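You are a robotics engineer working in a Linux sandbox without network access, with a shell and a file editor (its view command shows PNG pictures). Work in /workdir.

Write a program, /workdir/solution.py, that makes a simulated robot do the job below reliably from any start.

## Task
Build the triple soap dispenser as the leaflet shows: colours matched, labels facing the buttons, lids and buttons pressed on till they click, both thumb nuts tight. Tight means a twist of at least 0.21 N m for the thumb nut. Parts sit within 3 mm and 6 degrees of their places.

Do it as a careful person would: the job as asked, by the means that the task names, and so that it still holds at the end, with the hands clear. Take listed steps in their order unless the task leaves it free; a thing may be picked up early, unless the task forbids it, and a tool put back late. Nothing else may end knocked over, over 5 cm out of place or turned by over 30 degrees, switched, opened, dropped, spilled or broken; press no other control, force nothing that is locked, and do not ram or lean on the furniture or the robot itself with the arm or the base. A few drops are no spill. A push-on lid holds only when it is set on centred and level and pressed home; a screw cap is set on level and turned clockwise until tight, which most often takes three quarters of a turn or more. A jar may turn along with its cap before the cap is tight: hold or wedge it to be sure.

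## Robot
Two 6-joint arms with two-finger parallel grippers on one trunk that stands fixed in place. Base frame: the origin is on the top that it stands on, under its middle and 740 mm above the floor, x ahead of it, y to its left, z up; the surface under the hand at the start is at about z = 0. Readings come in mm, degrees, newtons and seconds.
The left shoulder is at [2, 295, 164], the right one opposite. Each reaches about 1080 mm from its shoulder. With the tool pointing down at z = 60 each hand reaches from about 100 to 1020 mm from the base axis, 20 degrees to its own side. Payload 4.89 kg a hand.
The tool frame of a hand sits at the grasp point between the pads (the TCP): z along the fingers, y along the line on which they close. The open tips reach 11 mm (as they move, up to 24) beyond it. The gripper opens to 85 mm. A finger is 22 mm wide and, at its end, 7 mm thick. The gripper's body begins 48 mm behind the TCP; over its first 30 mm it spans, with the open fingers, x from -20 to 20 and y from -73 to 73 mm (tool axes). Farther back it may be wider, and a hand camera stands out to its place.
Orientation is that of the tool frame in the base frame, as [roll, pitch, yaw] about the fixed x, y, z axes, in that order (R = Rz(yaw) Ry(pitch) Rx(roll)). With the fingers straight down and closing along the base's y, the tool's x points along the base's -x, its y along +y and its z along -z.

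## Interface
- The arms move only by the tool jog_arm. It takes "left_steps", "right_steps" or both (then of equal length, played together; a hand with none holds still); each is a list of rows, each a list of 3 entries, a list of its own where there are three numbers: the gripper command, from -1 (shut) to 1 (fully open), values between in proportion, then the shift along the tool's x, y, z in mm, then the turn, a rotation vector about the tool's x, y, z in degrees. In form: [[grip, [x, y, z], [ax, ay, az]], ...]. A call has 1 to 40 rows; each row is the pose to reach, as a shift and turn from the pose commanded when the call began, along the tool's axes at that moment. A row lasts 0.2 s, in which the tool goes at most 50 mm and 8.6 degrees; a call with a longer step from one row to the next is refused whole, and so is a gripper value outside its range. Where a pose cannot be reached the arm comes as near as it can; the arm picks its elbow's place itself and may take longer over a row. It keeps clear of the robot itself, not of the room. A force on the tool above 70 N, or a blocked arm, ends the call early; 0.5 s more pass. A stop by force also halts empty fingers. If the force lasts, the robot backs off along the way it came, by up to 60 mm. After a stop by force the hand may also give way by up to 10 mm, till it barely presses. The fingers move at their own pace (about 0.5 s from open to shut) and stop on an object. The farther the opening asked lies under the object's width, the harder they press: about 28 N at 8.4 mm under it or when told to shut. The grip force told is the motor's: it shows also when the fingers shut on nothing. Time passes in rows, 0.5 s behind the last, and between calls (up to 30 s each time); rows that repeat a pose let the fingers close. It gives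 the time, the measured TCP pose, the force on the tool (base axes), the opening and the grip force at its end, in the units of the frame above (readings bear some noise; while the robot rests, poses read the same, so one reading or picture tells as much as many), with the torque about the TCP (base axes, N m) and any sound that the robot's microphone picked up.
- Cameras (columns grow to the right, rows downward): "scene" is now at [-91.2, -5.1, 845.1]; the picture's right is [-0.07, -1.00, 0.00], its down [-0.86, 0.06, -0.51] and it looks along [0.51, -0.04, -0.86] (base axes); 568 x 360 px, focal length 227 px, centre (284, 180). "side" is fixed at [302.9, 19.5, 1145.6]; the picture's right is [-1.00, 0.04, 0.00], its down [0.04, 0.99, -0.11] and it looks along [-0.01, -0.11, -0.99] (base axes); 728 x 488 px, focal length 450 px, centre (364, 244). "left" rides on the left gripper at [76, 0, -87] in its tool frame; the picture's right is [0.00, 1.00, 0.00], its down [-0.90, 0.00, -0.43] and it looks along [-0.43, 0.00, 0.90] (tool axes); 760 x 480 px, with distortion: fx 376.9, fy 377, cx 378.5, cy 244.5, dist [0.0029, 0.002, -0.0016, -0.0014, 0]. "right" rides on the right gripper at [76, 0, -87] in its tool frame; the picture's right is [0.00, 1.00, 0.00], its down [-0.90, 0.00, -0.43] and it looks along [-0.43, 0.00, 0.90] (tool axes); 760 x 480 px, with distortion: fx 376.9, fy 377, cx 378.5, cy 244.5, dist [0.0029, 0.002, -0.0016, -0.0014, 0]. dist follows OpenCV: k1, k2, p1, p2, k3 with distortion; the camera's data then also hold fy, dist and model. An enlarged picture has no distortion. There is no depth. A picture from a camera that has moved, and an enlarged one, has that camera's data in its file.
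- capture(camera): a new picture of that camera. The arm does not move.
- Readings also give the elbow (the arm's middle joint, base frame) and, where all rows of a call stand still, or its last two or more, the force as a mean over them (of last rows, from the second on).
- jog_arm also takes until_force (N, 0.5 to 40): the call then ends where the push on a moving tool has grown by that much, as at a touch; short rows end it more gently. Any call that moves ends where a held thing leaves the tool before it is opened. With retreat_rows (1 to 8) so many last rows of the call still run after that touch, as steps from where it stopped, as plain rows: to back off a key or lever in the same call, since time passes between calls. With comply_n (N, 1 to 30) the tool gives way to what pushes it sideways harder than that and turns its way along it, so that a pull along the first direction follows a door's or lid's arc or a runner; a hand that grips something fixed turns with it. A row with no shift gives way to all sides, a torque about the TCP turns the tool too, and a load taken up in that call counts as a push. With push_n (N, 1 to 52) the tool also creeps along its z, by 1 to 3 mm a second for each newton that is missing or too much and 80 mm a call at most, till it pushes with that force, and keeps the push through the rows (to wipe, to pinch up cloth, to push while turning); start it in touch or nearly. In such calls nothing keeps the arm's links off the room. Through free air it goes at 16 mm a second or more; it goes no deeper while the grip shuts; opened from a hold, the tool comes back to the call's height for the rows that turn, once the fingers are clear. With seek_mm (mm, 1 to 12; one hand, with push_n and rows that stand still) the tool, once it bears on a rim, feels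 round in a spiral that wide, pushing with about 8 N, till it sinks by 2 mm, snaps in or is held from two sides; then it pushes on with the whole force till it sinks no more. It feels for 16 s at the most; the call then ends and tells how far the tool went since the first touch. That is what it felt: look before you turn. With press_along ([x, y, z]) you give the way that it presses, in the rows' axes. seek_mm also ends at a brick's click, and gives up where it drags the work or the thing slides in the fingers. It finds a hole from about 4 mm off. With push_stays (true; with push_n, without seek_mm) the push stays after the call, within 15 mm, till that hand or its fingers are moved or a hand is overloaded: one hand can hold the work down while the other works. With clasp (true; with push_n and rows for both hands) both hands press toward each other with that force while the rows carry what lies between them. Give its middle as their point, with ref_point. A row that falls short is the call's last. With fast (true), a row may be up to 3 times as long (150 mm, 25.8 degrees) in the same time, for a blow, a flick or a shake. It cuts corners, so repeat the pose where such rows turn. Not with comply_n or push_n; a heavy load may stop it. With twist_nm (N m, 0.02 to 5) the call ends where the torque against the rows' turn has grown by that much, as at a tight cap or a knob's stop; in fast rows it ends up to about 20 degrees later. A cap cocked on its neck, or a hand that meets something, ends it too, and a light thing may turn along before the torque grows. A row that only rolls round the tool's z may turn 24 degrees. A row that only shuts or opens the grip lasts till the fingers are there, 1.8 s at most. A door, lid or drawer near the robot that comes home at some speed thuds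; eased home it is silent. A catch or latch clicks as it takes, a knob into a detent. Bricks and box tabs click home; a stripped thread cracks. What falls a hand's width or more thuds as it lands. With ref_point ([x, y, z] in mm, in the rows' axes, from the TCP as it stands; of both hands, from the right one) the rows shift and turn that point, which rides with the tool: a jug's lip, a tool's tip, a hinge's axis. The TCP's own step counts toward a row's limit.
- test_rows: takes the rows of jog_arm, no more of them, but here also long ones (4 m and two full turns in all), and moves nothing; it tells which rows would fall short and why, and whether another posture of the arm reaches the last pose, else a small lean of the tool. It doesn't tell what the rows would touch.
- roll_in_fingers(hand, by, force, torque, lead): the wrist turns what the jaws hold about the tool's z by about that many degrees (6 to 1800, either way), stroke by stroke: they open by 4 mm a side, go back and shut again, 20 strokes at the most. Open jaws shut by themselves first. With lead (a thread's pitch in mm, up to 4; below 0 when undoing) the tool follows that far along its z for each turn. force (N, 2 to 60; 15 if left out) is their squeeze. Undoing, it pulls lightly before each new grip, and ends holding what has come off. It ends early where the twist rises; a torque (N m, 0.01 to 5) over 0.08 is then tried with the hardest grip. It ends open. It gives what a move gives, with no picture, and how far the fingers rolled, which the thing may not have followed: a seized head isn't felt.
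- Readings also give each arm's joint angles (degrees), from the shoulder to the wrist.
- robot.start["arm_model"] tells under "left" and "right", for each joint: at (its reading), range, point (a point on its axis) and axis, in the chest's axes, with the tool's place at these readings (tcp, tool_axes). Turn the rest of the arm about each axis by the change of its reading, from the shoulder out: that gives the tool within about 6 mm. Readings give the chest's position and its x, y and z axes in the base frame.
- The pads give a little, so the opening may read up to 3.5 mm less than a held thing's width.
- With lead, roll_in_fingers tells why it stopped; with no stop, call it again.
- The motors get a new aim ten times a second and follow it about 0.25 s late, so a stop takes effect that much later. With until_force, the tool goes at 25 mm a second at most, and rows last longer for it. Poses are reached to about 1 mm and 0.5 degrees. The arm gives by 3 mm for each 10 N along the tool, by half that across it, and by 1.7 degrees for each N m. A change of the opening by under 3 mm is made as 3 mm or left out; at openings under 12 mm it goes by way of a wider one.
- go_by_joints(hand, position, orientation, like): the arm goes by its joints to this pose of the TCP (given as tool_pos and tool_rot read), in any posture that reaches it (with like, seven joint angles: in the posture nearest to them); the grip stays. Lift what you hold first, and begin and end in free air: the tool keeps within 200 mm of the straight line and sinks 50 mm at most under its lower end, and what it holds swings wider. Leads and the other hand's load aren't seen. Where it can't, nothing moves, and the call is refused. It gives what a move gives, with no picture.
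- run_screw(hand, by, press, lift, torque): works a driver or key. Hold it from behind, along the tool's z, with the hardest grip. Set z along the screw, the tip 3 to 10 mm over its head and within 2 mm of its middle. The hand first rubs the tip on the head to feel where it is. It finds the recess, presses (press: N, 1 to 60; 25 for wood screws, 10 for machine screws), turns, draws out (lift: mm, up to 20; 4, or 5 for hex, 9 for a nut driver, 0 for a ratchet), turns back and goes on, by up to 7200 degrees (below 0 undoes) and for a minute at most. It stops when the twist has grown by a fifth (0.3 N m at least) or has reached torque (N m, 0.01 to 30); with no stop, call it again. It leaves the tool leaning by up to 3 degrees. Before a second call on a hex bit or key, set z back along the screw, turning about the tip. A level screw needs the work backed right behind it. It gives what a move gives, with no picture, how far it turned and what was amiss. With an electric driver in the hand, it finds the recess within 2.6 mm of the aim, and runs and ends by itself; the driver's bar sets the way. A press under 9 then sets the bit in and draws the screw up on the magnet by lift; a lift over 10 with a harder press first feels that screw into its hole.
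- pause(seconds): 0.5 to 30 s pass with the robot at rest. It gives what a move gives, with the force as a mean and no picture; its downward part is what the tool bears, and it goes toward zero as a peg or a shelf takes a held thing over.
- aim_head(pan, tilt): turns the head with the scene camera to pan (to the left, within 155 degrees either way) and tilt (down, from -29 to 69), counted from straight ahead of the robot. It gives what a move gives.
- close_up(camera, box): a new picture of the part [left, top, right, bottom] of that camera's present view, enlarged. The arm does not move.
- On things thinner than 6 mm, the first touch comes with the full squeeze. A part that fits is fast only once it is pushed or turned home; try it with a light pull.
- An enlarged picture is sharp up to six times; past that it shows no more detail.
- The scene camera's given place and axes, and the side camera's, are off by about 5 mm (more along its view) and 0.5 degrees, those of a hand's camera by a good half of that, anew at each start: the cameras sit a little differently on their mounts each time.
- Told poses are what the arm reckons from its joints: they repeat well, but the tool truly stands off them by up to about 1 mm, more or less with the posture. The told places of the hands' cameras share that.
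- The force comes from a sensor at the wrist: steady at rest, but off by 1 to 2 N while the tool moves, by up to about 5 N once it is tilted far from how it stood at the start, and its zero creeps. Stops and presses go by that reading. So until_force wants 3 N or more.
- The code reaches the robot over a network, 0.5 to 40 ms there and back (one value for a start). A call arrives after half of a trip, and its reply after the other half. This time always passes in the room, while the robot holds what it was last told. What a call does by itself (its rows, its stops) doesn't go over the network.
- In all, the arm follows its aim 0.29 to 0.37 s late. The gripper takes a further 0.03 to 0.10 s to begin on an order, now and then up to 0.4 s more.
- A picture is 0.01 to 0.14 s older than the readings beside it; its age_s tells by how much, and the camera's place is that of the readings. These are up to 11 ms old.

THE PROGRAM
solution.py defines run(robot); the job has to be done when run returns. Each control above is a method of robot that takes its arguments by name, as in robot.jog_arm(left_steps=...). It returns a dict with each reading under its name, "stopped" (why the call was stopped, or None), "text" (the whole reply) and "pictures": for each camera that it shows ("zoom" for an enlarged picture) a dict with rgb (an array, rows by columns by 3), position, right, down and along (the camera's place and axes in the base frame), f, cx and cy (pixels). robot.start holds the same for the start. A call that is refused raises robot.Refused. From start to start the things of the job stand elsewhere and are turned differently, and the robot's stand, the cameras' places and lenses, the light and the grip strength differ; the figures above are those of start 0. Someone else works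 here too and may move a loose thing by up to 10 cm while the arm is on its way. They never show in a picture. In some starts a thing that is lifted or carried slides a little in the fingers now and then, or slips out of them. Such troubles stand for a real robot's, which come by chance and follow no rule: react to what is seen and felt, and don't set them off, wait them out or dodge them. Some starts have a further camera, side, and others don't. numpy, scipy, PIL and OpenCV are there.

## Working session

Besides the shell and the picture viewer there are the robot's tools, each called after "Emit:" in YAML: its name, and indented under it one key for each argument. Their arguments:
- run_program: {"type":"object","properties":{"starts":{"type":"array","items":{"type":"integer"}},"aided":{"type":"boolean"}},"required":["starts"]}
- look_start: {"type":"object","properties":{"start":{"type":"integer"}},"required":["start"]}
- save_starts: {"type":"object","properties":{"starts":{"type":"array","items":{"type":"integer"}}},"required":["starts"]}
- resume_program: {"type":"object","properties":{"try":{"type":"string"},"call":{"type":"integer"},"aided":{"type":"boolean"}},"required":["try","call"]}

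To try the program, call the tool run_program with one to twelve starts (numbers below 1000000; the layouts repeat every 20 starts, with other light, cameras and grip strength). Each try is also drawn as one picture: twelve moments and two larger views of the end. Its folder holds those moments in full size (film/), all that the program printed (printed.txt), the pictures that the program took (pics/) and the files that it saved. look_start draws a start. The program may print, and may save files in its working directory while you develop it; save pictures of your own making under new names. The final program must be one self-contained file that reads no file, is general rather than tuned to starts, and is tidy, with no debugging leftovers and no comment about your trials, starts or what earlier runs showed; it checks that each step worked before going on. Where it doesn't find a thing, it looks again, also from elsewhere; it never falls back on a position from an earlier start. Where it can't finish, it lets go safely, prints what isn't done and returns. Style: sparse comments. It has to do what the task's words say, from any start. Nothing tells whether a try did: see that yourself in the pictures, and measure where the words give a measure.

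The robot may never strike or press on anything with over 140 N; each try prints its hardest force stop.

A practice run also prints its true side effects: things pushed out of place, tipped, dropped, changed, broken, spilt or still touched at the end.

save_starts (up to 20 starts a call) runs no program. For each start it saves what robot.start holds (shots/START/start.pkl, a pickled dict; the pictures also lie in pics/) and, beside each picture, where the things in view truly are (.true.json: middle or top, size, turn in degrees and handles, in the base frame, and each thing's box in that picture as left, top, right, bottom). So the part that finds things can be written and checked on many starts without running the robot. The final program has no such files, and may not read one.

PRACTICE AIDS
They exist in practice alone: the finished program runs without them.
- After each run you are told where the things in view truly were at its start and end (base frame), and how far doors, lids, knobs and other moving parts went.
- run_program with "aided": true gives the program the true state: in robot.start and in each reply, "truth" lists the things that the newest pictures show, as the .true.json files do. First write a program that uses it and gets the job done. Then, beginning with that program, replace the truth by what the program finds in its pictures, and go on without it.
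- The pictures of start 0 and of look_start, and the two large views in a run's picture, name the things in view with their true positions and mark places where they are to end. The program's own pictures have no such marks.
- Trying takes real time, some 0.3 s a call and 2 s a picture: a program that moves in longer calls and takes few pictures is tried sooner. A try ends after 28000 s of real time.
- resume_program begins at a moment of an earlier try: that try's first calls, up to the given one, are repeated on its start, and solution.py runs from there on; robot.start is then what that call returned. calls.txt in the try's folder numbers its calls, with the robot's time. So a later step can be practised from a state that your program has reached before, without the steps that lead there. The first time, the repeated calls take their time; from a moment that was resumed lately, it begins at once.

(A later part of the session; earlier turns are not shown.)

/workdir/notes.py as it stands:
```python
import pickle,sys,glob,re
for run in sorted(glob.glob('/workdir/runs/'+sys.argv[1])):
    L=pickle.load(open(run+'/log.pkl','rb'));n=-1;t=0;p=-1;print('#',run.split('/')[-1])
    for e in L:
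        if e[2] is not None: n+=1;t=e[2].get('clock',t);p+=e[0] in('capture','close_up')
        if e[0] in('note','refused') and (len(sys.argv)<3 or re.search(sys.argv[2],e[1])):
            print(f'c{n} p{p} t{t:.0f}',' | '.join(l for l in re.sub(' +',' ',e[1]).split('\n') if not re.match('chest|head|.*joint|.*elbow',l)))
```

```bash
                    memo.update({key: self.end_cost(arm, part, T, move.grasp, move.width, clouds)
                                 for key, T in ends.items() if key not in memo})
                    options.append((cost + min(memo[key] for key in ends), move))
            for cost, move in sorted(options, key=lambda o: o[0])[:4]:
                if cost < BLOCKED and self.can_descend(arm, part.T @ move.grasp):
                    note('plan', arm.side, 180 - tilt_of(part.T @ move.grasp), cost, arm.roll(part.T @ move.grasp), arm.room(part.T @ move.grasp), 'to tilt', tilt_of(move.ends[0]), move.ends[0][:3, 3])  #D
                    return arm, move
        return None

    def free_spots(self, part):
        """Clear places, on a tray if there are any, that both hands reach from straight above; the best first."""
        spots = np.array([(x, y, 0.0) for x in range(250, int(self.arms[0].leaflet) - 30, 15) for y in range(-345, 350, 15)])
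        space = cKDTree(np.concatenate(self.scene.obstacles(part))[:, :2]).query(spots[:, :2])[0]
        merit = (np.minimum(space, 75) + 20 * (self.scene.tray_depth(spots) > 0)
                 - 0.05 * norm(spots - part.middle()) - 0.06 * abs(spots[:, 1]))
        chosen = []
        for spot in spots[np.argsort(-merit)][:(space > 40).sum()]:
            if (len(chosen) < 3 and all(norm(spot - other) > 80 for other in chosen)
                    and all(arm.room(pointing_down(spot + z * UP)) > 15 for arm in self.arms for z in (30, 260))):
                chosen.append(spot + self.scene.floor(spot) * UP)
        return chosen

    def plan_fitting(self, part, seat):
        if tilt_of(part.T) > 20:
            return None
        floor = self.scene.floor(part.middle())
        return self.plan(part, [part.upright_moves(seat, lean, floor) for lean in (LEANS[:1] if part.kind == "nut" else LEANS)])

    def plan_restaging(self, part):
        """A move that stands the part up or, failing that, lays it where that can be done."""
        spots, leans = self.free_spots(part), LEANS + (45, -45, 55)
        stands = tilt_of(part.T) < 100
        for spot in self.scene.holders if part.kind == "nozzle" and stands else spots:
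            choices = [part.turning_moves(spot, lean, 100) for lean in leans]
            plan = self.plan(part, choices if tilt_of(part.T) < 20 else [sum(choices, [])])
            if plan:
                return plan
        clouds, later = self.scene.obstacles(part), copy.copy(part)

        def handy(T):
            later.T = T
            return any(self.cost(arm, T @ move.grasp, move.width + 14, clouds) < 30 for lean in leans[-4:]
                       for move in later.turning_moves(T[:3, 3], lean, 100) for arm in self.arms)

        for spot, lean in itertools.product(spots, leans):
            moves = part.turning_moves(spot, lean, 0)
            plan = self.plan(part, [[move._replace(ends=list(filter(handy, move.ends[::2])))
                                     for move in moves[::max(len(moves) // 8, 1)]]])
            if plan:
                return plan
        raise Trouble("it lies where no hand can take it")


''')
survey=survey.replace('self.park(','self.pilot.park(').replace('self.travel(','self.pilot.travel(').replace('self.track_frame(','self.scene.track_frame(').replace('self.take_stock(arm, views[1])','self.scene.take_stock(arm, views[1], fallen=False)')
open('/workdir/src/g_steps.py','w').write('''# ---------------------------------------------------------------- the job

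class Job:
    def __init__(self, robot):
        readings = dict(robot.start)
        self.arms = [Arm(robot, side, readings) for side in ("left", "right")]
        self.scene = Scene(self.arms)
        self.pilot = Pilot(self.scene)
        self.arm = self.arms[0]  # the one at work
        self.done = 0
        self.misses = 0

    # ------------------------------------------------------------ looking

'''+survey+'''    def look_about(self):
        """Pictures from many places, the working arm's side first."""
        places = [(440, 310, 420, 0), (420, 0, 330, 0), (380, 200, 260, 0), (380, 380, 260, 0), (280, 0, 300, 0),
                  (420, 130, 280, 80), (440, 0, 280, 150), (380, 300, 260, -70), (520, 350, 260, 0)]
        for (x, y, z, yaw), arm in itertools.product(places, self.arms[::self.arm.sign]):
            T = pointing_down([x, arm.sign * y, z], -arm.sign * yaw, 22)
            if arm.room(T) > 8:
                arm.grip = arm.grip if arm.holding else 1.0
                self.pilot.travel(arm, T)
                yield arm, arm.look()

    def locate_frame(self):
        if not any(self.scene.track_frame(view) for _, view in self.look_about()):
            raise Trouble("the frame is nowhere to be seen")

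    def search(self, kind, colour):
        """A loose part of that sort; looks about if none is known."""
        views = self.look_about()
        while True:
            parts = [part for part in self.scene.loose if (part.kind, part.colour) == (kind, colour)]
            for part in sorted(parts, key=lambda part: (not part.sure, tilt_of(part.T) > 20)):
                if self.examine(part):
                    return part
                self.scene.loose.remove(part)
            arm, view = next(views, (None, None))
            if not view:
                raise Trouble("it is nowhere to be seen")
            if norm((view.eye - self.scene.frame[:3, 3])[:2]) < 150:
                self.scene.track_frame(view)
            self.scene.take_stock(arm, view)

    def views_of(self, part):
        """Slanting close pictures of a loose part from up to four sides."""
        clouds, place = self.scene.obstacles(), part.middle()
        for arm in self.pilot.by_nearness(place):
            poses = [next((T for T in (pointing_down(place + z * UP, yaw, lean) @ pose([back, 0, 0])
                                       for z, back, lean in ((110, 60, 0), (90, 10, 0), (110, 0, 15), (220, 60, 0)))
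                           if self.pilot.cost(arm, T, 85, clouds) < 30), None) for yaw in (0, 90, 180, -90)]
            poses = [T for T in poses if T is not None]
            if len(poses) > 1:
                arm.grip = 1.0
                for T in poses:
                    if self.pilot.can_descend(arm, T):
                        self.pilot.travel(arm, T)
                        yield arm.look(apply(part.T, part.corners), 25)
                return

    def examine(self, part):
        """Makes sure how a loose part lies and where its label is; tells whether it is really there."""
        views, more = [], self.views_of(part)
        if not part.sure:
            views = list(more)
            if not views or self.scene.settle(part, views) < 0.45:
                return False
            part.sure, part.labelled = True, part.kind != "tank"
        while not part.labelled and tilt_of(part.T) < 20:
            angle = label_turn(views, part.colour, part.T, self.scene.bodies(part))
            note('label', angle)  #D
            if angle is not None:
                part.T, part.labelled = part.T @ pose(yaw=angle), True
            else:
                views.append(next(more, None))
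                if not views[-1] or self.scene.measure(part, views[-1]) < 0.45:
                    return False
        return True

    # ------------------------------------------------------------ taking and putting

    def pick(self, part, move):
        arm, scene = self.arm, self.scene

        def goal(height):
            return raised(part.T @ move.grasp, height)

        arm.grip = (move.width + 14) / 42.5 - 1
        self.pilot.travel(arm, goal(max(245 - goal(0)[2, 3], 60)))
        scene.take_stock(arm, arm.look())
        if part not in scene.loose or self.pilot.cost(arm, goal(0), move.width + 14, scene.obstacles(part)) == np.inf:
            raise Trouble("things have been moved")
        arm.go(goal(60))
        if scene.measure(part, arm.look(apply(part.T, part.corners), 12)) < 0.45:
            scene.loose.remove(part)
            raise Trouble("it is not where it was")
        part.sure = False
        over = apply(part.T, part.corners)[:, 2].max() - apply(goal(0), [0, 0, tip_reach(move.width)])[2] + 12
        if arm.line(arm.toward(goal(min(over, 55))), 15) or arm.sink((arm.tool - goal(0))[2, 3], 4, 6):
            if (arm.tool - goal(0))[2, 3] > 2:
                raise Trouble("the fingers met something")
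            arm.play([raised(arm.aim, 2)])
        arm.open(0)
        note('grip', arm.opening, (arm.tool - goal(0))[:3, 3])  #D
        if abs(arm.opening - move.width) > 3:
            arm.open(move.width + 14)
            raise Trouble("the grip missed")
        arm.holding, arm.held, arm.span = part, inv(arm.tool) @ part.T, arm.opening
        arm.held[1, 3] = 0
        scene.loose.remove(part)
        if part.kind == "nozzle" and tilt_of(part.T) < 20 and part.T[2, 3] < 15:
            scene.holders.append(part.T[:3, 3])
        self.misses = 0
        arm.go(raised(arm.aim, 60), step=15)
        scene.track_held(arm, arm.look(apply(arm.tool @ arm.held, part.corners)), fresh=True)

    def let_go(self, zero):
        arm = self.arm
        if norm(arm.force - zero) > 4:
            arm.bear_down(1.5, zero)
        arm.holding = None
        arm.open(arm.span + 8)
        arm.go(raised(arm.aim, 45), step=15)

    def set_down(self, ends):
        arm, part = self.arm, self.arm.holding
        end = self.pilot.best_end(arm, ends)
        self.pilot.travel(arm, raised(end @ inv(arm.held), 45))
        self.scene.track_held(arm, arm.look(apply(arm.tool @ arm.held, part.corners), 12))
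        arm.line(arm.toward(raised(end @ inv(arm.held), 36)), 5)
        zero = arm.force
        arm.sink(44, 2.5, 4)
        part.sure = max(tilt_of(part.T), tilt_of(end)) < 10
        part.T = pose([*(arm.tool @ arm.held - end)[:2, 3], 0]) @ end
        note('move', part.kind, (arm.tool @ arm.held - end)[:3, 3])  #D
        self.scene.loose.insert(0, part)
        self.scene.holders = [place for place in self.scene.holders if norm(place - end[:3, 3]) > 10]
        self.let_go(zero)

    def put_aside(self):
        """Sets the held part down on a clear spot, the way up that it was taken."""
        part = self.arm.holding
        stands = tilt_of(part.T) < 20
        spots = self.scene.holders * (part.kind == "nozzle" and stands) or self.pilot.free_spots(part)
        self.set_down([part.spun(part.laid(np.eye(3) if stands else part.T[:3, :3], spot), yaw)
                       for spot in spots for yaw in range(0, 360, 30)])

    def lower(self, level, push, zero):
        """Feels the held part down until the tool is at that level."""
        arm = self.arm

        def left():
            return arm.tool[2, 3] - level

        arm.sink(left() + 3)
        note('touch', left(), arm.force - zero)  #D
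        lowest, idle, centre = left(), 0, arm.aim
        nudges = [radius * way for radius in (1.5, 3.0) for way in COMPASS[::4]]
        while left() > 1.3 and idle < 4 + len(nudges) and not arm.slipped:
            if idle < 4:
                arm.bear_down(push, zero)
                centre = arm.aim
            else:
                arm.play([pose([*nudges[idle - 4], 0]) @ centre])
            idle += 1
            if left() < lowest - 0.7:
                lowest, idle = left(), 0
            note('more', left(), arm.force - zero, idle)  #D
        if idle > 4:
            arm.play([centre])

    def insert(self, place):
        arm, scene, part = self.arm, self.scene, self.arm.holding
        entry = part.spec.entry
        ends = [scene.frame @ pose(place, yaw=a) for a in range(0, 360, part.spec.period)]
        seat = inv(scene.frame) @ self.pilot.best_end(arm, ends)

        def goal(height):
            return raised(scene.frame @ seat @ inv(arm.held), height)

        self.pilot.travel(arm, goal(max(STUD_TOP + 20 - place[2], 60)))
        before = goal(0)
        if not scene.track_frame(arm.look()):
            self.locate_frame()
        if norm((arm.aim - goal(0))[:2, 3]) > 8 or norm(turn_of(inv(before) @ goal(0))) > 5:
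            raise Trouble("the frame has been moved")
        scene.track_held(arm, arm.look(apply(arm.tool @ arm.held, part.corners), 12))
        arm.go(goal(entry + 14), step=20)
        view = arm.look(np.r_[apply(arm.tool @ arm.held, part.corners), apply(scene.frame @ seat, part.corners)], 15)
        zero, arm.heard = arm.force, ""
        scene.track_held(arm, view)
        if not scene.track_frame(view, close=True):
            raise Trouble("its seat is not where it was")
        for height in (9, 4):
            arm.line(arm.toward(goal(entry + height)), 5, until_force=8)
        note('hover', (inv(scene.frame @ seat) @ arm.tool @ arm.held)[:3, 3], zero)  #D
        self.lower(goal(THREAD * (part.kind == "nut"))[2, 3], part.spec.push, zero)
        note('down', (inv(scene.frame @ seat) @ arm.tool @ arm.held)[:3, 3])  #D
        if (arm.tool - goal(0))[2, 3] > entry - 2.5:
            raise Trouble("it does not go in")
        part.T = seat
        scene.fitted.append(part)
        self.let_go(zero)

    # ------------------------------------------------------------ making fast

    def press(self, part, most):
        """Presses a fitted part down with the finger tips; gives how far its top then stands above its place."""
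        arm, opening = self.arm, 42 * (part.kind == "tank")
        height, clouds = part.height + tip_reach(opening), self.scene.obstacles(part)
        poses = [self.scene.frame @ part.T @ pointing_down([0, 0, height], yaw) @ pose([shift, 0, 0])
                 for yaw in part.spec.grip_yaws for shift in part.spec.grip_shifts]
        arm, T = min(itertools.product(self.arms, poses), key=lambda o: self.pilot.cost(*o, opening, clouds)
                     + norm(turn_of(inv(o[0].aim) @ o[1])) + 300 * (o[0] is not self.arm))
        arm.grip = opening / 42.5 - 1
        self.pilot.travel(arm, raised(T, part.spec.entry + 8))
        arm.line(arm.toward(raised(T, part.spec.entry + 3)), 5)
        zero = arm.force
        arm.sink(part.spec.entry + 8, 3)
        note('top', (arm.tool - T)[:3, 3], arm.opening)  #D
        for _ in range(20):
            felt, rise = arm.bear_down(most + 3, zero), (arm.tool - T)[2, 3]
            note('press', rise, felt, arm.heard)  #D
            home = self.clicked() if part.kind in ("lid", "button") else rise < 1.2 and felt > 12
            if home or felt > most or rise < -4:
                break
        arm.go(raised(T, 30), step=15)
        return rise

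    def clicked(self):
        return any("snap" in arm.heard or "click" in arm.heard for arm in self.arms)

    def screw(self, part):
        """Runs the nut down in long strokes, then tightens it by feel."""
        arm, scene, wide = self.arm, self.scene, part.spec.width + 10

        def upright(roll):
            centre = apply(scene.frame @ part.T, [0, 0, 6 + tip_reach(part.spec.width)])
            return pose(centre, arm.unrolled(centre, -UP) @ turn([0, 0, roll]))

        def take(roll):
            arm.spin(roll - arm.roll(arm.aim))
            arm.line(arm.toward(upright(roll)), 5)
            zeros = arm.force, arm.torque
            arm.open(0)
            if abs(arm.opening - part.spec.width) > 3:
                arm.open(wide)
                scene.fitted.remove(part)
                raise Trouble("it is not on its stud")
            arm.line(raised(arm.aim, -2), 5)
            return zeros

        arm.grip = wide / 42.5 - 1
        start = upright(arm.roll(arm.aim))
        self.pilot.travel(arm, raised(start, 40))
        arm.line(arm.toward(raised(start, 30)), 10)
        if arm.sink(30, 4):
            raise Trouble("the fingers met something")
        for _ in range(12):
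            zero, felt, stiff = take(-165)[0], [], None
            while len(felt) < 2 and not stiff:
                stiff = arm.spin(165, twist_nm=0.12)
                felt.append((arm.tool - upright(0))[:3, 3] + 0.1 * (arm.force - zero))
                note('half', felt[-1], arm.force - zero, arm.torque[2], arm.opening, bool(stiff), arm.heard)  #D
            scene.frame = pose([*np.mean(felt, 0)[:2], 0]) @ scene.frame
            arm.open(wide)
            if stiff and (scene.rise(arm, part) or 0) > 4:  # cocked on the thread
                take(165)
                arm.spin(-330)
                arm.open(wide)
            elif stiff:
                zero, twist = take(-100)[1], 0.0
                for _ in range(20):
                    arm.spin(3)
                    twist = (arm.torque - zero)[2]
                    note('twist', twist, arm.heard)  #D
                    if twist > TIGHT:
                        break
                arm.open(wide)
                if twist > TIGHT:
                    return
        raise Trouble("it does not get tight")

    def secure(self, part):
        """Brings a part that has been put in its seat home, and checks that it is."""
        if part.kind == "nut":
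            return self.screw(part)
        snaps = part.kind in ("lid", "button")
        if snaps or part.kind == "valve":
            rise = self.press(part, 55)
        else:
            rise = self.scene.rise(self.arm, part)
            if rise is None or abs(rise) > 2:
                rise = self.press(part, 15)
        note('home', abs(rise) < 2.5 and (not snaps or self.clicked()), rise)  #D
        if abs(rise) > 2.5:
            self.scene.fitted.remove(part)
            if rise > 0:
                part.T, part.sure = raised(self.scene.frame @ part.T, rise), False
                self.scene.loose.insert(0, part)
            raise Trouble("it does not sit in its place")
        if snaps and not self.clicked():
            raise Trouble("it has not clicked")

    # ------------------------------------------------------------ the steps in their order

    def advance(self, kind, colour, place):
        """Does the next thing that this step needs; tells whether the step is done."""
        scene = self.scene
        if len(scene.fitted) > self.done:
            scene.track_frame(self.arm.look())
        else:
            if self.arm.holding and self.misses > 1:
                self.put_aside()
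            if not self.arm.holding:
                part = self.search(kind, colour)
                plan = self.pilot.plan_fitting(part, scene.frame @ pose(place))
                self.arm, move = plan or self.pilot.plan_restaging(part)
                self.pick(part, move)
                if not plan:
                    self.set_down(move.ends)
                    return False
            self.insert(place)
        self.secure(scene.fitted[-1])
        return True

    def back_off(self):
        self.misses += 1
        self.arm.call("pause", seconds=1.0)
        for arm in self.arms:
            arm.aim = arm.tool
            if arm.aim[2, 3] < 260:
                arm.line(raised(arm.aim, 50), 10)
            if arm.holding and arm.slipped:
                arm.holding = None

    def build(self):
        if self.scene.frame is None:
            self.survey()
        if self.scene.frame is None:
            self.locate_frame()
        for arm in self.arms:
            arm.leaflet = self.scene.frame[0, 3] + 150
        for kind, colour, place in STEPS[self.done:]:
            why = None
            for arm in self.arms:
                arm.heard = ""
            for _ in range(10):
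                note('=====', kind, colour, place)  #D
                try:
                    if self.advance(kind, colour, place):
                        break
                except Trouble as trouble:
                    note('TROUBLE', trouble)  #D
                    why = trouble
                    self.back_off()
            else:
                raise Trouble(f"{name_of(kind, colour)}: {why or 'it does not stay upright'}")
            self.done += 1

    def withdraw(self):
        if self.arm.holding:
            self.put_aside()
        for arm in self.arms[::self.arm.sign]:
            self.pilot.park(arm)


def name_of(kind, colour):
    return f"{colour} {kind}" if colour else kind


def run(robot):
    job = Job(robot)
    for work in (job.build, job.withdraw):
        try:
            work()
        except (Trouble, robot.Refused) as trouble:
            print("Stopped:", trouble)
    if job.done < len(STEPS):
        print("Not done:", ", ".join(name_of(*step[:2]) for step in STEPS[job.done:]))
    else:
        print("The dispenser is built.")
''')
E
python3 - <<'E'
from ed import *
sub(B,'TRAY, DECK, SHOULDER, STUD_TOP = 4.0, 78.0, 169.0, 195.0','TRAY, TRAY_RIM, BAR_REST = 4.0, 12.0, 9.0\nDECK, SHOULDER, STUD_TOP = 78.0, 169.0, 195.0')
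Z='z_debug.py'
cut(Z,'def _snap():','def note(','''def _restore(state, robot, readings):
    S = {k: _unpack(v, robot, readings) for k, v in state.items()}
    job = object.__new__(Job); job.arms = S['arms']; job.scene = sc = Scene(job.arms); job.pilot = Pilot(sc)
    for k in list(sc.__dict__):
        if k in S: setattr(sc, k, S[k])
    job.done, job.misses, job.arm = S.get('done', len(sc.fitted)), S.get('misses', 0), job.arms[S.get('armi', int(len(sc.fitted) > 8))]
    if 'done' not in S:
        sc.holders = [h for h in sc.holders if all(norm(p.T[:3, 3] - h) > 10 for p in sc.loose)]
        for p in sc.loose: p.sure = True
        for a in job.arms: a.leaflet = 450 if sc.frame is None else sc.frame[0, 3] + 150; a.span = a.holding.spec.width if a.holding else 0
    return job
def _snap():
    if _J:
        j = _J[0]
        LOG.append(('state', {**{k: _pack(v) for k, v in j.scene.__dict__.items()}, 'done': j.done, 'misses': j.misses, 'armi': j.arms.index(j.arm)}, None))
''')
sub(Z,'def _main(job): job.build()','''def _main(job):
    for work in (job.build, job.withdraw):
        try: work()
        except Trouble as t: print('Stopped:', t)
    print('done', job.done)''')
s=open('/workdir/dev.py').read()
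s=s.replace("    job=object.__new__(Job);job.__dict__.update({k:_unpack(v,None,readings) for k,v in state.items()});return job","    return _restore(state,None,readings)")
open('/workdir/dev.py','w').write(s)
E
echo "G,Z='g_steps.py','z_debug.py'" >> ed.py
cat > x_stop.py <<'E'
_m0 = _main
def _main(job):
    del STEPS[job.done + 1:]
    for a in job.arms: a.aim = a.tool
    _m0(job)
E
./mk.sh resume 015_start105 429 x_stop.py; python3 -m pyflakes solution.py | head
```

```text
python3.13: No module named pyflakes
```

Emit:
resume_program:
  try: "runs/015_start105"
  call: 429
  aided: true

```text
start 105: the program ran to its end; ended at 805 s after 122 calls; force stops 0; side effects: none; picture: runs/017_start105/film.png
truly, at the start (base frame, mm): dispenser frame middle [323.0, -40.0, 97.0], turned -17.0 degrees; dispenser nozzle middle [298.0, 370.0, 26.0], turned -88.0 degrees; rubber valve middle [213.0, 368.0, 20.0], turned -88.0 degrees; soap tank middle [400.0, 287.0, 40.0], turned -88.0 degrees; dispenser nozzle middle [300.0, 284.0, 26.0], turned -88.0 degrees; rubber valve middle [215.0, 282.0, 20.0], turned -88.0 degrees; soap tank middle [403.0, 201.0, 40.0], turned -88.0 degrees; dispenser nozzle middle [303.0, 198.0, 26.0], turned -88.0 degrees; rubber valve middle [218.0, 196.0, 20.0], turned -88.0 degrees; soap tank middle [398.0, 373.0, 40.0], turned -88.0 degrees; lock bar middle [443.0, -341.0, 17.0], turned -88.0 degrees; tank lid middle [372.0, -430.0, 16.0], turned -88.0 degrees; push button middle [295.0, -433.0, 17.0], turned -88.0 degrees; tank lid middle [364.0, -258.0, 16.0], turned -88.0 degrees; push button middle [291.0, -347.0, 17.0], turned -88.0 degrees; tank lid middle [368.0, -344.0, 16.0], turned -88.0 degrees
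truly, at the end (base frame, mm): dispenser frame middle [323.0, -40.0, 97.0], turned -17.0 degrees; dispenser nozzle middle [256.0, -19.0, 72.0], turned 132.0 degrees; rubber valve middle [323.0, -40.0, 93.0], turned -90.0 degrees; soap tank middle [256.0, -19.0, 114.0], turned -18.0 degrees; dispenser nozzle middle [389.0, -61.0, 72.0], turned -152.0 degrees; rubber valve middle [389.0, -61.0, 92.0], turned 150.0 degrees; soap tank middle [323.0, -40.0, 114.0], turned -18.0 degrees; dispenser nozzle middle [323.0, -40.0, 72.0], turned -136.0 degrees; rubber valve middle [256.0, -19.0, 93.0], turned 135.0 degrees; soap tank middle [390.0, -61.0, 114.0], turned -17.0 degrees; lock bar middle [443.0, -341.0, 17.0], turned -88.0 degrees; tank lid middle [256.0, -19.0, 156.0], turned -107.0 degrees; push button middle [242.0, -64.0, 91.0], turned 162.0 degrees; tank lid middle [323.0, -40.0, 156.0], turned -18.0 degrees; push button middle [291.0, -347.0, 17.0], turned -88.0 degrees; tank lid middle [390.0, -61.0, 156.0], turned -107.0 degrees
done 13
real 216 cpu 42
```

```bash
cd /workdir && python3 notes.py '017*' | cut -c1-700 | grep -v 'more\|press' | head -60
```

```text
# 017_start105
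c0 p-1 t592 ===== button yellow [-70.0, -47.2, 78.0]
c3 p0 t598 found button yellow 0.88 [ 357.88 -427.63 10.76] 90.00
c17 p3 t621 lies 0.74 t90 h-1 z11; 0.72 t91 h-1 z11; 0.71 t86 h179 z10; 0.61 t90 h179 z11; 0.34 t10 h-20 z18; 0.34 t10 h-20 z18;
c18 p3 t621 plan right 0.00 13.11 -27.45 10.89 to tilt 90.00 [ 348.75 -310.83 11. ]
c24 p5 t636 seen button yellow 0.81 [ 344.28 -428.8 10.9 ] 89.18 moved [ 0.28 -0.22 -0.05]
c27 p5 t641 grip 39.90 [-0.08 0.6 0.16]
c30 p6 t644 held 0.77 [13.76 -0.01 18.21] moved [-0.18 -0.01 0.93] [ 0. -0.03 0. ]
c34 p7 t652 held 0.81 [13.78 -0.01 18.24] moved [0.01 0.01 0.02] [-0. -0.03 -0. ]
c36 p7 t660 move button [-0.1 0.69 -1.06]
c38 p7 t662 ===== button yellow [-70.0, -47.2, 78.0]
c47 p9 t674 lies 0.67 t92 h-30 z12; 0.59 t87 h151 z12; 0.56 t90 h150 z11; 0.56 t90 h-30 z11; 0.25 t89 h-120 z26; 0.21 t18 h150 z8;
c48 p9 t674 plan right 35.00 13.23 -165.04 23.17 to tilt 0.00 [ 355. -300. 4.05]
c54 p11 t686 seen button yellow 0.66 [ 345.04 -293.33 12.42] 60.67 moved [ 1.81 -0.32 0.02]
c57 p11 t691 grip 39.90 [ 0.52 -0.11 -0.18]
c60 p12 t694 held 0.64 [-13.45 -0.01 31.47] moved [-1.23 -0.01 2.91] [-0. 0.29 -0. ]
c65 p13 t706 held 0.60 [-13.54 -0.02 31.53] moved [-0.09 -0.01 0.06] [ 0. 0.09 -0. ]
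c67 p13 t713 move button [ 0.18 -0.08 -1.38]
c69 p13 t716 ===== button yellow [-70.0, -47.2, 78.0]
c82 p16 t738 lies 0.63 t0 h0 z17; 0.62 t1 h179 z17; 0.44 t179 h-24 z15; 0.36 t180 h76 z16; 0.25 t73 h-14 z9; 0.25 t73 h-14 z9;
c83 p16 t738 plan right 0.00 43.56 10.94 78.26 to tilt 0.00 [242.15 -64.79 78.19]
c89 p18 t752 seen button yellow 0.76 [ 355.64 -300.49 4.22] -104.06 moved [ 0.25 -0.35 -0.06]
c92 p18 t758 grip 39.90 [-0.24 0.04 0.54]
c95 p19 t760 held 0.75 [-4.42 0.06 33.65] moved [-0.68 0.06 1.47] [0. 0.03 0. ]
c100 p20 t770 frame False 0.59 [323.1 -39.1 0.22] -17.42 moved [0.1 1.37 0.03]
c101 p21 t770 held 0.62 [-4.48 0.05 33.53] moved [-0.05 -0.01 -0.12] [-0. -0.02 -0. ]
c104 p22 t776 held 0.76 [-4.43 0.02 33.65] moved [ 0.05 -0.03 0.11] [-0. 0.06 0. ]
c104 p22 t776 frame True 0.61 [322.58 -40.37 -0.13] -17.39 moved [-0.52 -1.27 -0.34]
c106 p22 t781 hover [-0.1 0.45 19.82] [0.4 0. 0.7]
c107 p22 t783 touch 12.79 [1.8 2.4 1. ]
c112 p22 t787 down [0.17 1.21 0.21]
c117 p22 t795 top [ 0.18 -0.67 0.69] 0.00
c121 p22 t799 home True -0.51
```

```bash
cd /workdir && ls && wc -l src/* && cat mk.sh && cat src/a_core.py src/b_shapes.py
```

```text
b_held.py
b_mount.py
ba.py
brief.py
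dev.py
dry.py
ed.py
ev.py
g1.py
g2.py
g3.py
g4.py
g5.py
hist.py
lib0.py
mk.sh
mont.py
notes.py
pics
runs
shots
show.py
slides.py
solution.py
src
start0
state.py
summ.py
t1.py
t2.py
t3.py
vm.py
x1.py
x_stop.py
  140 src/a_core.py
  107 src/b_shapes.py
  235 src/c_vision.py
  181 src/d_find.py
  210 src/e_arm.py
  387 src/f_job.py
  408 src/g_steps.py
   66 src/z_debug.py
 1734 total
#!/bin/bash
# mk.sh dev | final | resume RUN CALL [extra.py]
cd /workdir
if [ "$1" = final ]; then cat src/[a-y]_*.py | grep -v '#D$' > solution.py; else cat src/[a-z]_*.py > solution.py; fi
if [ "$1" = resume ]; then python3 state.py $2 $3 >> solution.py; [ -n "$4" ] && cat $4 >> solution.py; fi
[ "$1" = dev ] && [ -n "$2" ] && cat $2 >> solution.py
python3 -c "import ast;ast.parse(open('solution.py').read())"
"""Builds the triple soap dispenser: nozzles, valves, tanks, lids, buttons, lock bar, thumb nuts.

Lengths are in mm, angles in degrees, poses are 4 x 4 matrices in the base frame.
"""
import copy
import functools
import itertools
from collections import namedtuple

import cv2
import numpy as np
from scipy import ndimage
from scipy.optimize import least_squares
from scipy.spatial import cKDTree
from scipy.spatial.transform import Rotation

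# ---------------------------------------------------------------- poses

UP = np.array([0.0, 0.0, 1.0])


def turn(vector):
    return Rotation.from_rotvec(np.array(vector, float), degrees=True).as_matrix()


def turn_of(matrix):
    return Rotation.from_matrix(matrix[:3, :3]).as_rotvec(degrees=True)


def pose(place=(0, 0, 0), axes=None, yaw=0.0):
    T = np.eye(4)
    T[:3, :3] = turn([0, 0, yaw]) if axes is None else axes
    T[:3, 3] = place
    return T


def inv(T):
    return pose(-T[:3, :3].T @ T[:3, 3], T[:3, :3].T)


def apply(T, points):
    return np.asarray(points, float) @ T[:3, :3].T + T[:3, 3]


def yaw_of(T):
    return np.degrees(np.arctan2(T[1, 0], T[0, 0]))


def tilt_of(T):
    return np.degrees(np.arccos(np.clip(T[2, 2], -1, 1)))


def wrap(angle, period=360.0):
    return (angle + period / 2) % period - period / 2


def norm(v):
    return np.linalg.norm(v, axis=-1)


def unit(v):
    v = np.asarray(v, float)
    return v / np.maximum(norm(v), 1e-9)[..., None]


def raised(T, by):
    return pose([0, 0, by]) @ T


def pointing_down(place, yaw=0.0, lean=0.0):
    """Tool pose; at yaw 0 the hand camera is on the robot's side, lean 25 makes it look straight down."""
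    return pose(place, turn([0, 0, yaw]) @ np.diag([-1.0, 1.0, -1.0]) @ turn([0, lean, 0]))


# ---------------------------------------------------------------- shapes

class Solid:
    """A closed surface through a run of rings, listed from the bottom outside upward."""

    def __init__(self, rings, hollow=False, at=None):
        m, n = len(rings), len(rings[0])
        self.points = np.concatenate(rings)
        if at is not None:
            self.points = apply(at, self.points)
        faces = []
        for i, j in itertools.product(range(m if hollow else m - 1), range(n)):
            low, high, k = i * n, (i + 1) % m * n, (j + 1) % n
            faces += [(low + j, low + k, high + k), (low + j, high + k, high + j)]
        if not hollow:
            top = (m - 1) * n
            faces += [f for j in range(1, n - 1) for f in ((0, j + 1, j), (top, top + j, top + j + 1))]
        self.faces = np.array(faces)
        a, b, c = self.points[self.faces.T]
        self.normals = unit(np.cross(b - a, c - a))
        self.levels = (self.normals * a).sum(1)
        owner = {(f[k], f[(k + 1) % 3]): i for i, f in enumerate(faces) for k in range(3)}
        self.edges = np.array([(p, q, i, owner[q, p]) for (p, q), i in owner.items()])

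    def moved(self, T):
        other = copy.copy(self)
        other.points, other.normals = apply(T, self.points), self.normals @ T[:3, :3].T
        other.levels = self.levels + other.normals @ T[:3, 3]
        return other

    def facing(self, eye):
        return self.normals @ eye > self.levels

    def outline(self, eye):
        """Ends of the outline's edges, and their trust: a face seen at a grazing angle mirrors what lies beside it."""
        front = self.facing(eye)
        edges = self.edges[front[self.edges[:, 2]] & ~front[self.edges[:, 3]]]
        a, b = self.points[edges[:, 0]], self.points[edges[:, 1]]
        ray = unit(a - eye)
        third = self.points[self.faces[edges[:, 2]]].sum(1) - 2 * a - b
        width = abs((third * unit(np.cross(b - a, ray))).sum(1))
        grazed = (abs((self.normals[edges[:, 2]] * ray).sum(1)) < 0.3) & (width > 0.45) & (width < 4)
        return a, b, np.where(grazed, 0.2, 1.0)


def lathe(profile, **options):
    a = np.linspace(0, 2 * np.pi, 28, endpoint=False)
    return Solid([np.c_[r * np.cos(a), r * np.sin(a), np.full(28, z)] for r, z in profile], **options)


def block(hx, hy, radius, profile, **options):
    """A rounded box; the profile lists (inset, height)."""
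    rings = []
    for inset, z in profile:
        r = max(radius - inset, 0.05)
        rings.append(np.array([(sx * (hx - inset - r) + r * np.cos(a), sy * (hy - inset - r) + r * np.sin(a), z)
                               for k, (sx, sy) in enumerate(((1, 1), (-1, 1), (-1, -1), (1, -1)))
                               for a in (k + np.linspace(0, 1, 5 if radius > 0.5 else 2)) * np.pi / 2]))
    return Solid(rings, **options)


def box(x, y, z):
    return block((x[1] - x[0]) / 2, abs(y[1] - y[0]) / 2, 0, [(0, z[0]), (0, z[1])],
                 at=pose([sum(x) / 2, sum(y) / 2, 0]))


COLOURS = ("yellow", "red", "blue")
TRAY, TRAY_RIM, BAR_REST = 4.0, 12.0, 9.0
DECK, SHOULDER, STUD_TOP = 78.0, 169.0, 195.0
PITCH, POST, TAB, TAB_TOP = 70.0, 112.0, 47.2, 93.5


def frame_shape():
    """Origin on the table under the middle pocket, x toward the blue one, the buttons at -y."""
    shape = [(box((-125, 125), (-57, 40), (DECK - 6, DECK)), "metal"),
             (box((-124, 124), (-50, 39), (4, DECK - 6)), None),
             (box((-125, 125), (-58, 68), (0, 4)), None)]
    for k, colour in enumerate(COLOURS):
        x = (k - 1) * PITCH
        rim = [(0, 0), (0, 8.2), (0.8, 9), (1.6, 9), (3.1, 7.5), (3.1, 0)]
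        tab = [(0, DECK), (0, TAB_TOP - 1), (1, TAB_TOP)]
        shape += [(block(29.9, 29.9, 3.6, rim, hollow=True, at=pose([x, 0, DECK])), colour),
                  (block(15.7, 2.2, 0, tab, at=pose([x, -TAB, 0])), "metal")]
    post = [(7, DECK), (7, SHOULDER), (3.9, SHOULDER), (3.9, STUD_TOP - 1), (3, STUD_TOP)]
    return shape + [(lathe(post, at=pose([x, 0, 0])), "metal") for x in (-POST, POST)]


@functools.lru_cache(None)
def part_shape(kind, colour=None):
    """Origin in the middle of the underside; a tank's label is at -y."""
    if kind == "nozzle":
        return [(lathe([(3.9, 0), (10.35, 10), (10.35, 28), (16, 28), (16, 31), (12, 31), (12, 41.8), (10.8, 43),
                        (9.3, 43), (8, 41.7), (8, 29)]), "grey")]
    if kind == "valve":
        return [(lathe([(6.3, 0), (7.3, 1), (7.3, 10.9), (6.3, 11.9), (4.9, 11.9), (4.9, 19.3), (6.3, 20.7),
                        (6.3, 30), (5.3, 31)]), "green")]
    if kind == "tank":
        wall = [(0.8, 0), (0, 0.8), (0, 71.2), (0.8, 72), (1.8, 72), (3, 70.8), (3, 0)]
        return [(block(26, 26, 3.2, wall, hollow=True), colour), (box((-23.2, 23.2), (-23.2, 23.2), (3.5, 6.5)), None),
                (lathe([(13, 3.45), (13, 3.5)]), "metal")]
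    if kind == "lid":
        return [(block(22.6, 22.6, 1.5, [(1, 0), (0, 1), (0, 6)]), colour),
                (block(26, 26, 3.2, [(0, 6), (0, 11), (1, 12)]), colour),
                (lathe([(9, 12), (9, 23), (8, 24)]), colour)]
    if kind == "button":
        return [(block(20, 7, 3.2, [(0, 0), (0, 23.2), (1.8, 25)]), colour),
                (box((-17, 17), (-3.5, 3.5), (-0.05, 0)), "metal")]
    if kind == "bar":
        holes = [(lathe([(5.2, 8), (5.2, 8.05)], at=pose([x, 0, 0])), "metal") for x in (-POST, POST)]
        return [(block(123, 13, 0, [(0, 0), (0, 8)]), "metal")] + holes
    return [(lathe([(14.7, 5), (14.7, 16)]), "black"), (lathe([(4.25, 16), (4.25, 16.05)]), "metal"),
            (lathe([(8, 0), (8, 5)]), None)]


def tip_reach(opening):
    """How far the finger tips stand beyond the TCP."""
    return np.sqrt(57.5 ** 2 - (opening / 2 - 5.5) ** 2) - 33.0


@functools.lru_cache(64)
def gripper_shape(opening):
    """Convex pieces in the tool frame; the first two are the pads, the last is the camera."""
    half, tip = opening / 2, tip_reach(opening)
    arc = np.linspace(0, np.pi / 2, 5)
    pad = np.r_[[[-10.85, tip - 37.5], [10.85, tip - 37.5]],
                np.c_[6.1 + 4.75 * np.cos(arc), tip - 4.75 + 4.75 * np.sin(arc)],
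                np.c_[-6.1 - 4.75 * np.sin(arc), tip - 4.75 + 4.75 * np.cos(arc)]]
    swing = np.arctan2(tip + 33, half - 5.5) - 0.99
    knee = np.array([30.6 + 31.7 * np.cos(swing), -83.5 + 31.7 * np.sin(swing)])
    outer = np.array([[half + 14, tip - 37.5], [half + 2, tip - 37.5], [25, -92], knee + [5, -5], knee + [6, 2],
                      [half + 31, tip - 48]])
    inner = np.array([[half + 14, tip - 42], [half + 1.5, tip - 40], [7, -78], [20, -82]])
    sides = [turn([0, 0, 0]), turn([0, 0, 180])]
    shape = [(Solid([np.c_[pad, np.full(len(pad), y)] for y in (half, half + 7.5)],
                    at=pose(axes=side @ turn([90, 0, 0]))), "black") for side in sides]
    for side in sides:
        at = pose(axes=side @ np.array([[0, 0, 1], [1, 0, 0], [0, 1, 0]]))
        back = np.array([[half + 14.5, tip - 6], [half + 7, tip - 6], [half + 7, tip - 40], [half + 14.5, tip - 40]])
        shape += [(Solid([np.c_[edge, np.full(len(edge), x)] for x in (-width, width)], at=at), None)
                  for edge, width in ((back, 8), (outer, 14), (inner, 19.5))]
    return shape + [(solid, None) for solid in (
        box((-19.5, 19.5), (-40, 40), (-95, -60)), lathe([(40, -290), (38, -99), (26, -88)]),
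        box((-58, -30), (-17, 17), (-130, -82)), box((30, 100), (-18, 18), (-130, -80)))]


@functools.lru_cache(None)
def surface_points(solid, spacing=3.0):
    points = []
    for a, b, c in solid.points[solid.faces]:
        n = int(max(norm(b - a), norm(c - a)) / spacing) + 1
        u, v = np.triu_indices(n + 1)
        points.append(a + np.outer(u / n, b - a) + np.outer((v - u) / n, c - a))
    points = np.concatenate(points)
    return points[np.unique(np.round(points / spacing), axis=0, return_index=True)[1]]


def clearance(tool, opening, cloud):
    """Distance from the gripper to the nearest of the points, at most 30."""
    points = apply(inv(tool), cloud)
    points = points[(abs(points[:, :2]) < (130, 105)).all(1) & (points[:, 2] < 55)]
    least = 30.0
    for solid, _ in gripper_shape(round(opening)):
        gap = norm(np.maximum(0, np.maximum(solid.points.min(0) - points, points - solid.points.max(0))))
        near = gap < max(least, 0.01)
        if near.any():
            planes = (points[near] @ solid.normals.T - solid.levels).max(1)
            least = min(least, np.where(gap[near] > 0, np.maximum(planes, gap[near]), planes).min())
    return least


FRAME = frame_shape()
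HOLDER = lathe([(14, 0), (14, 28)])
```

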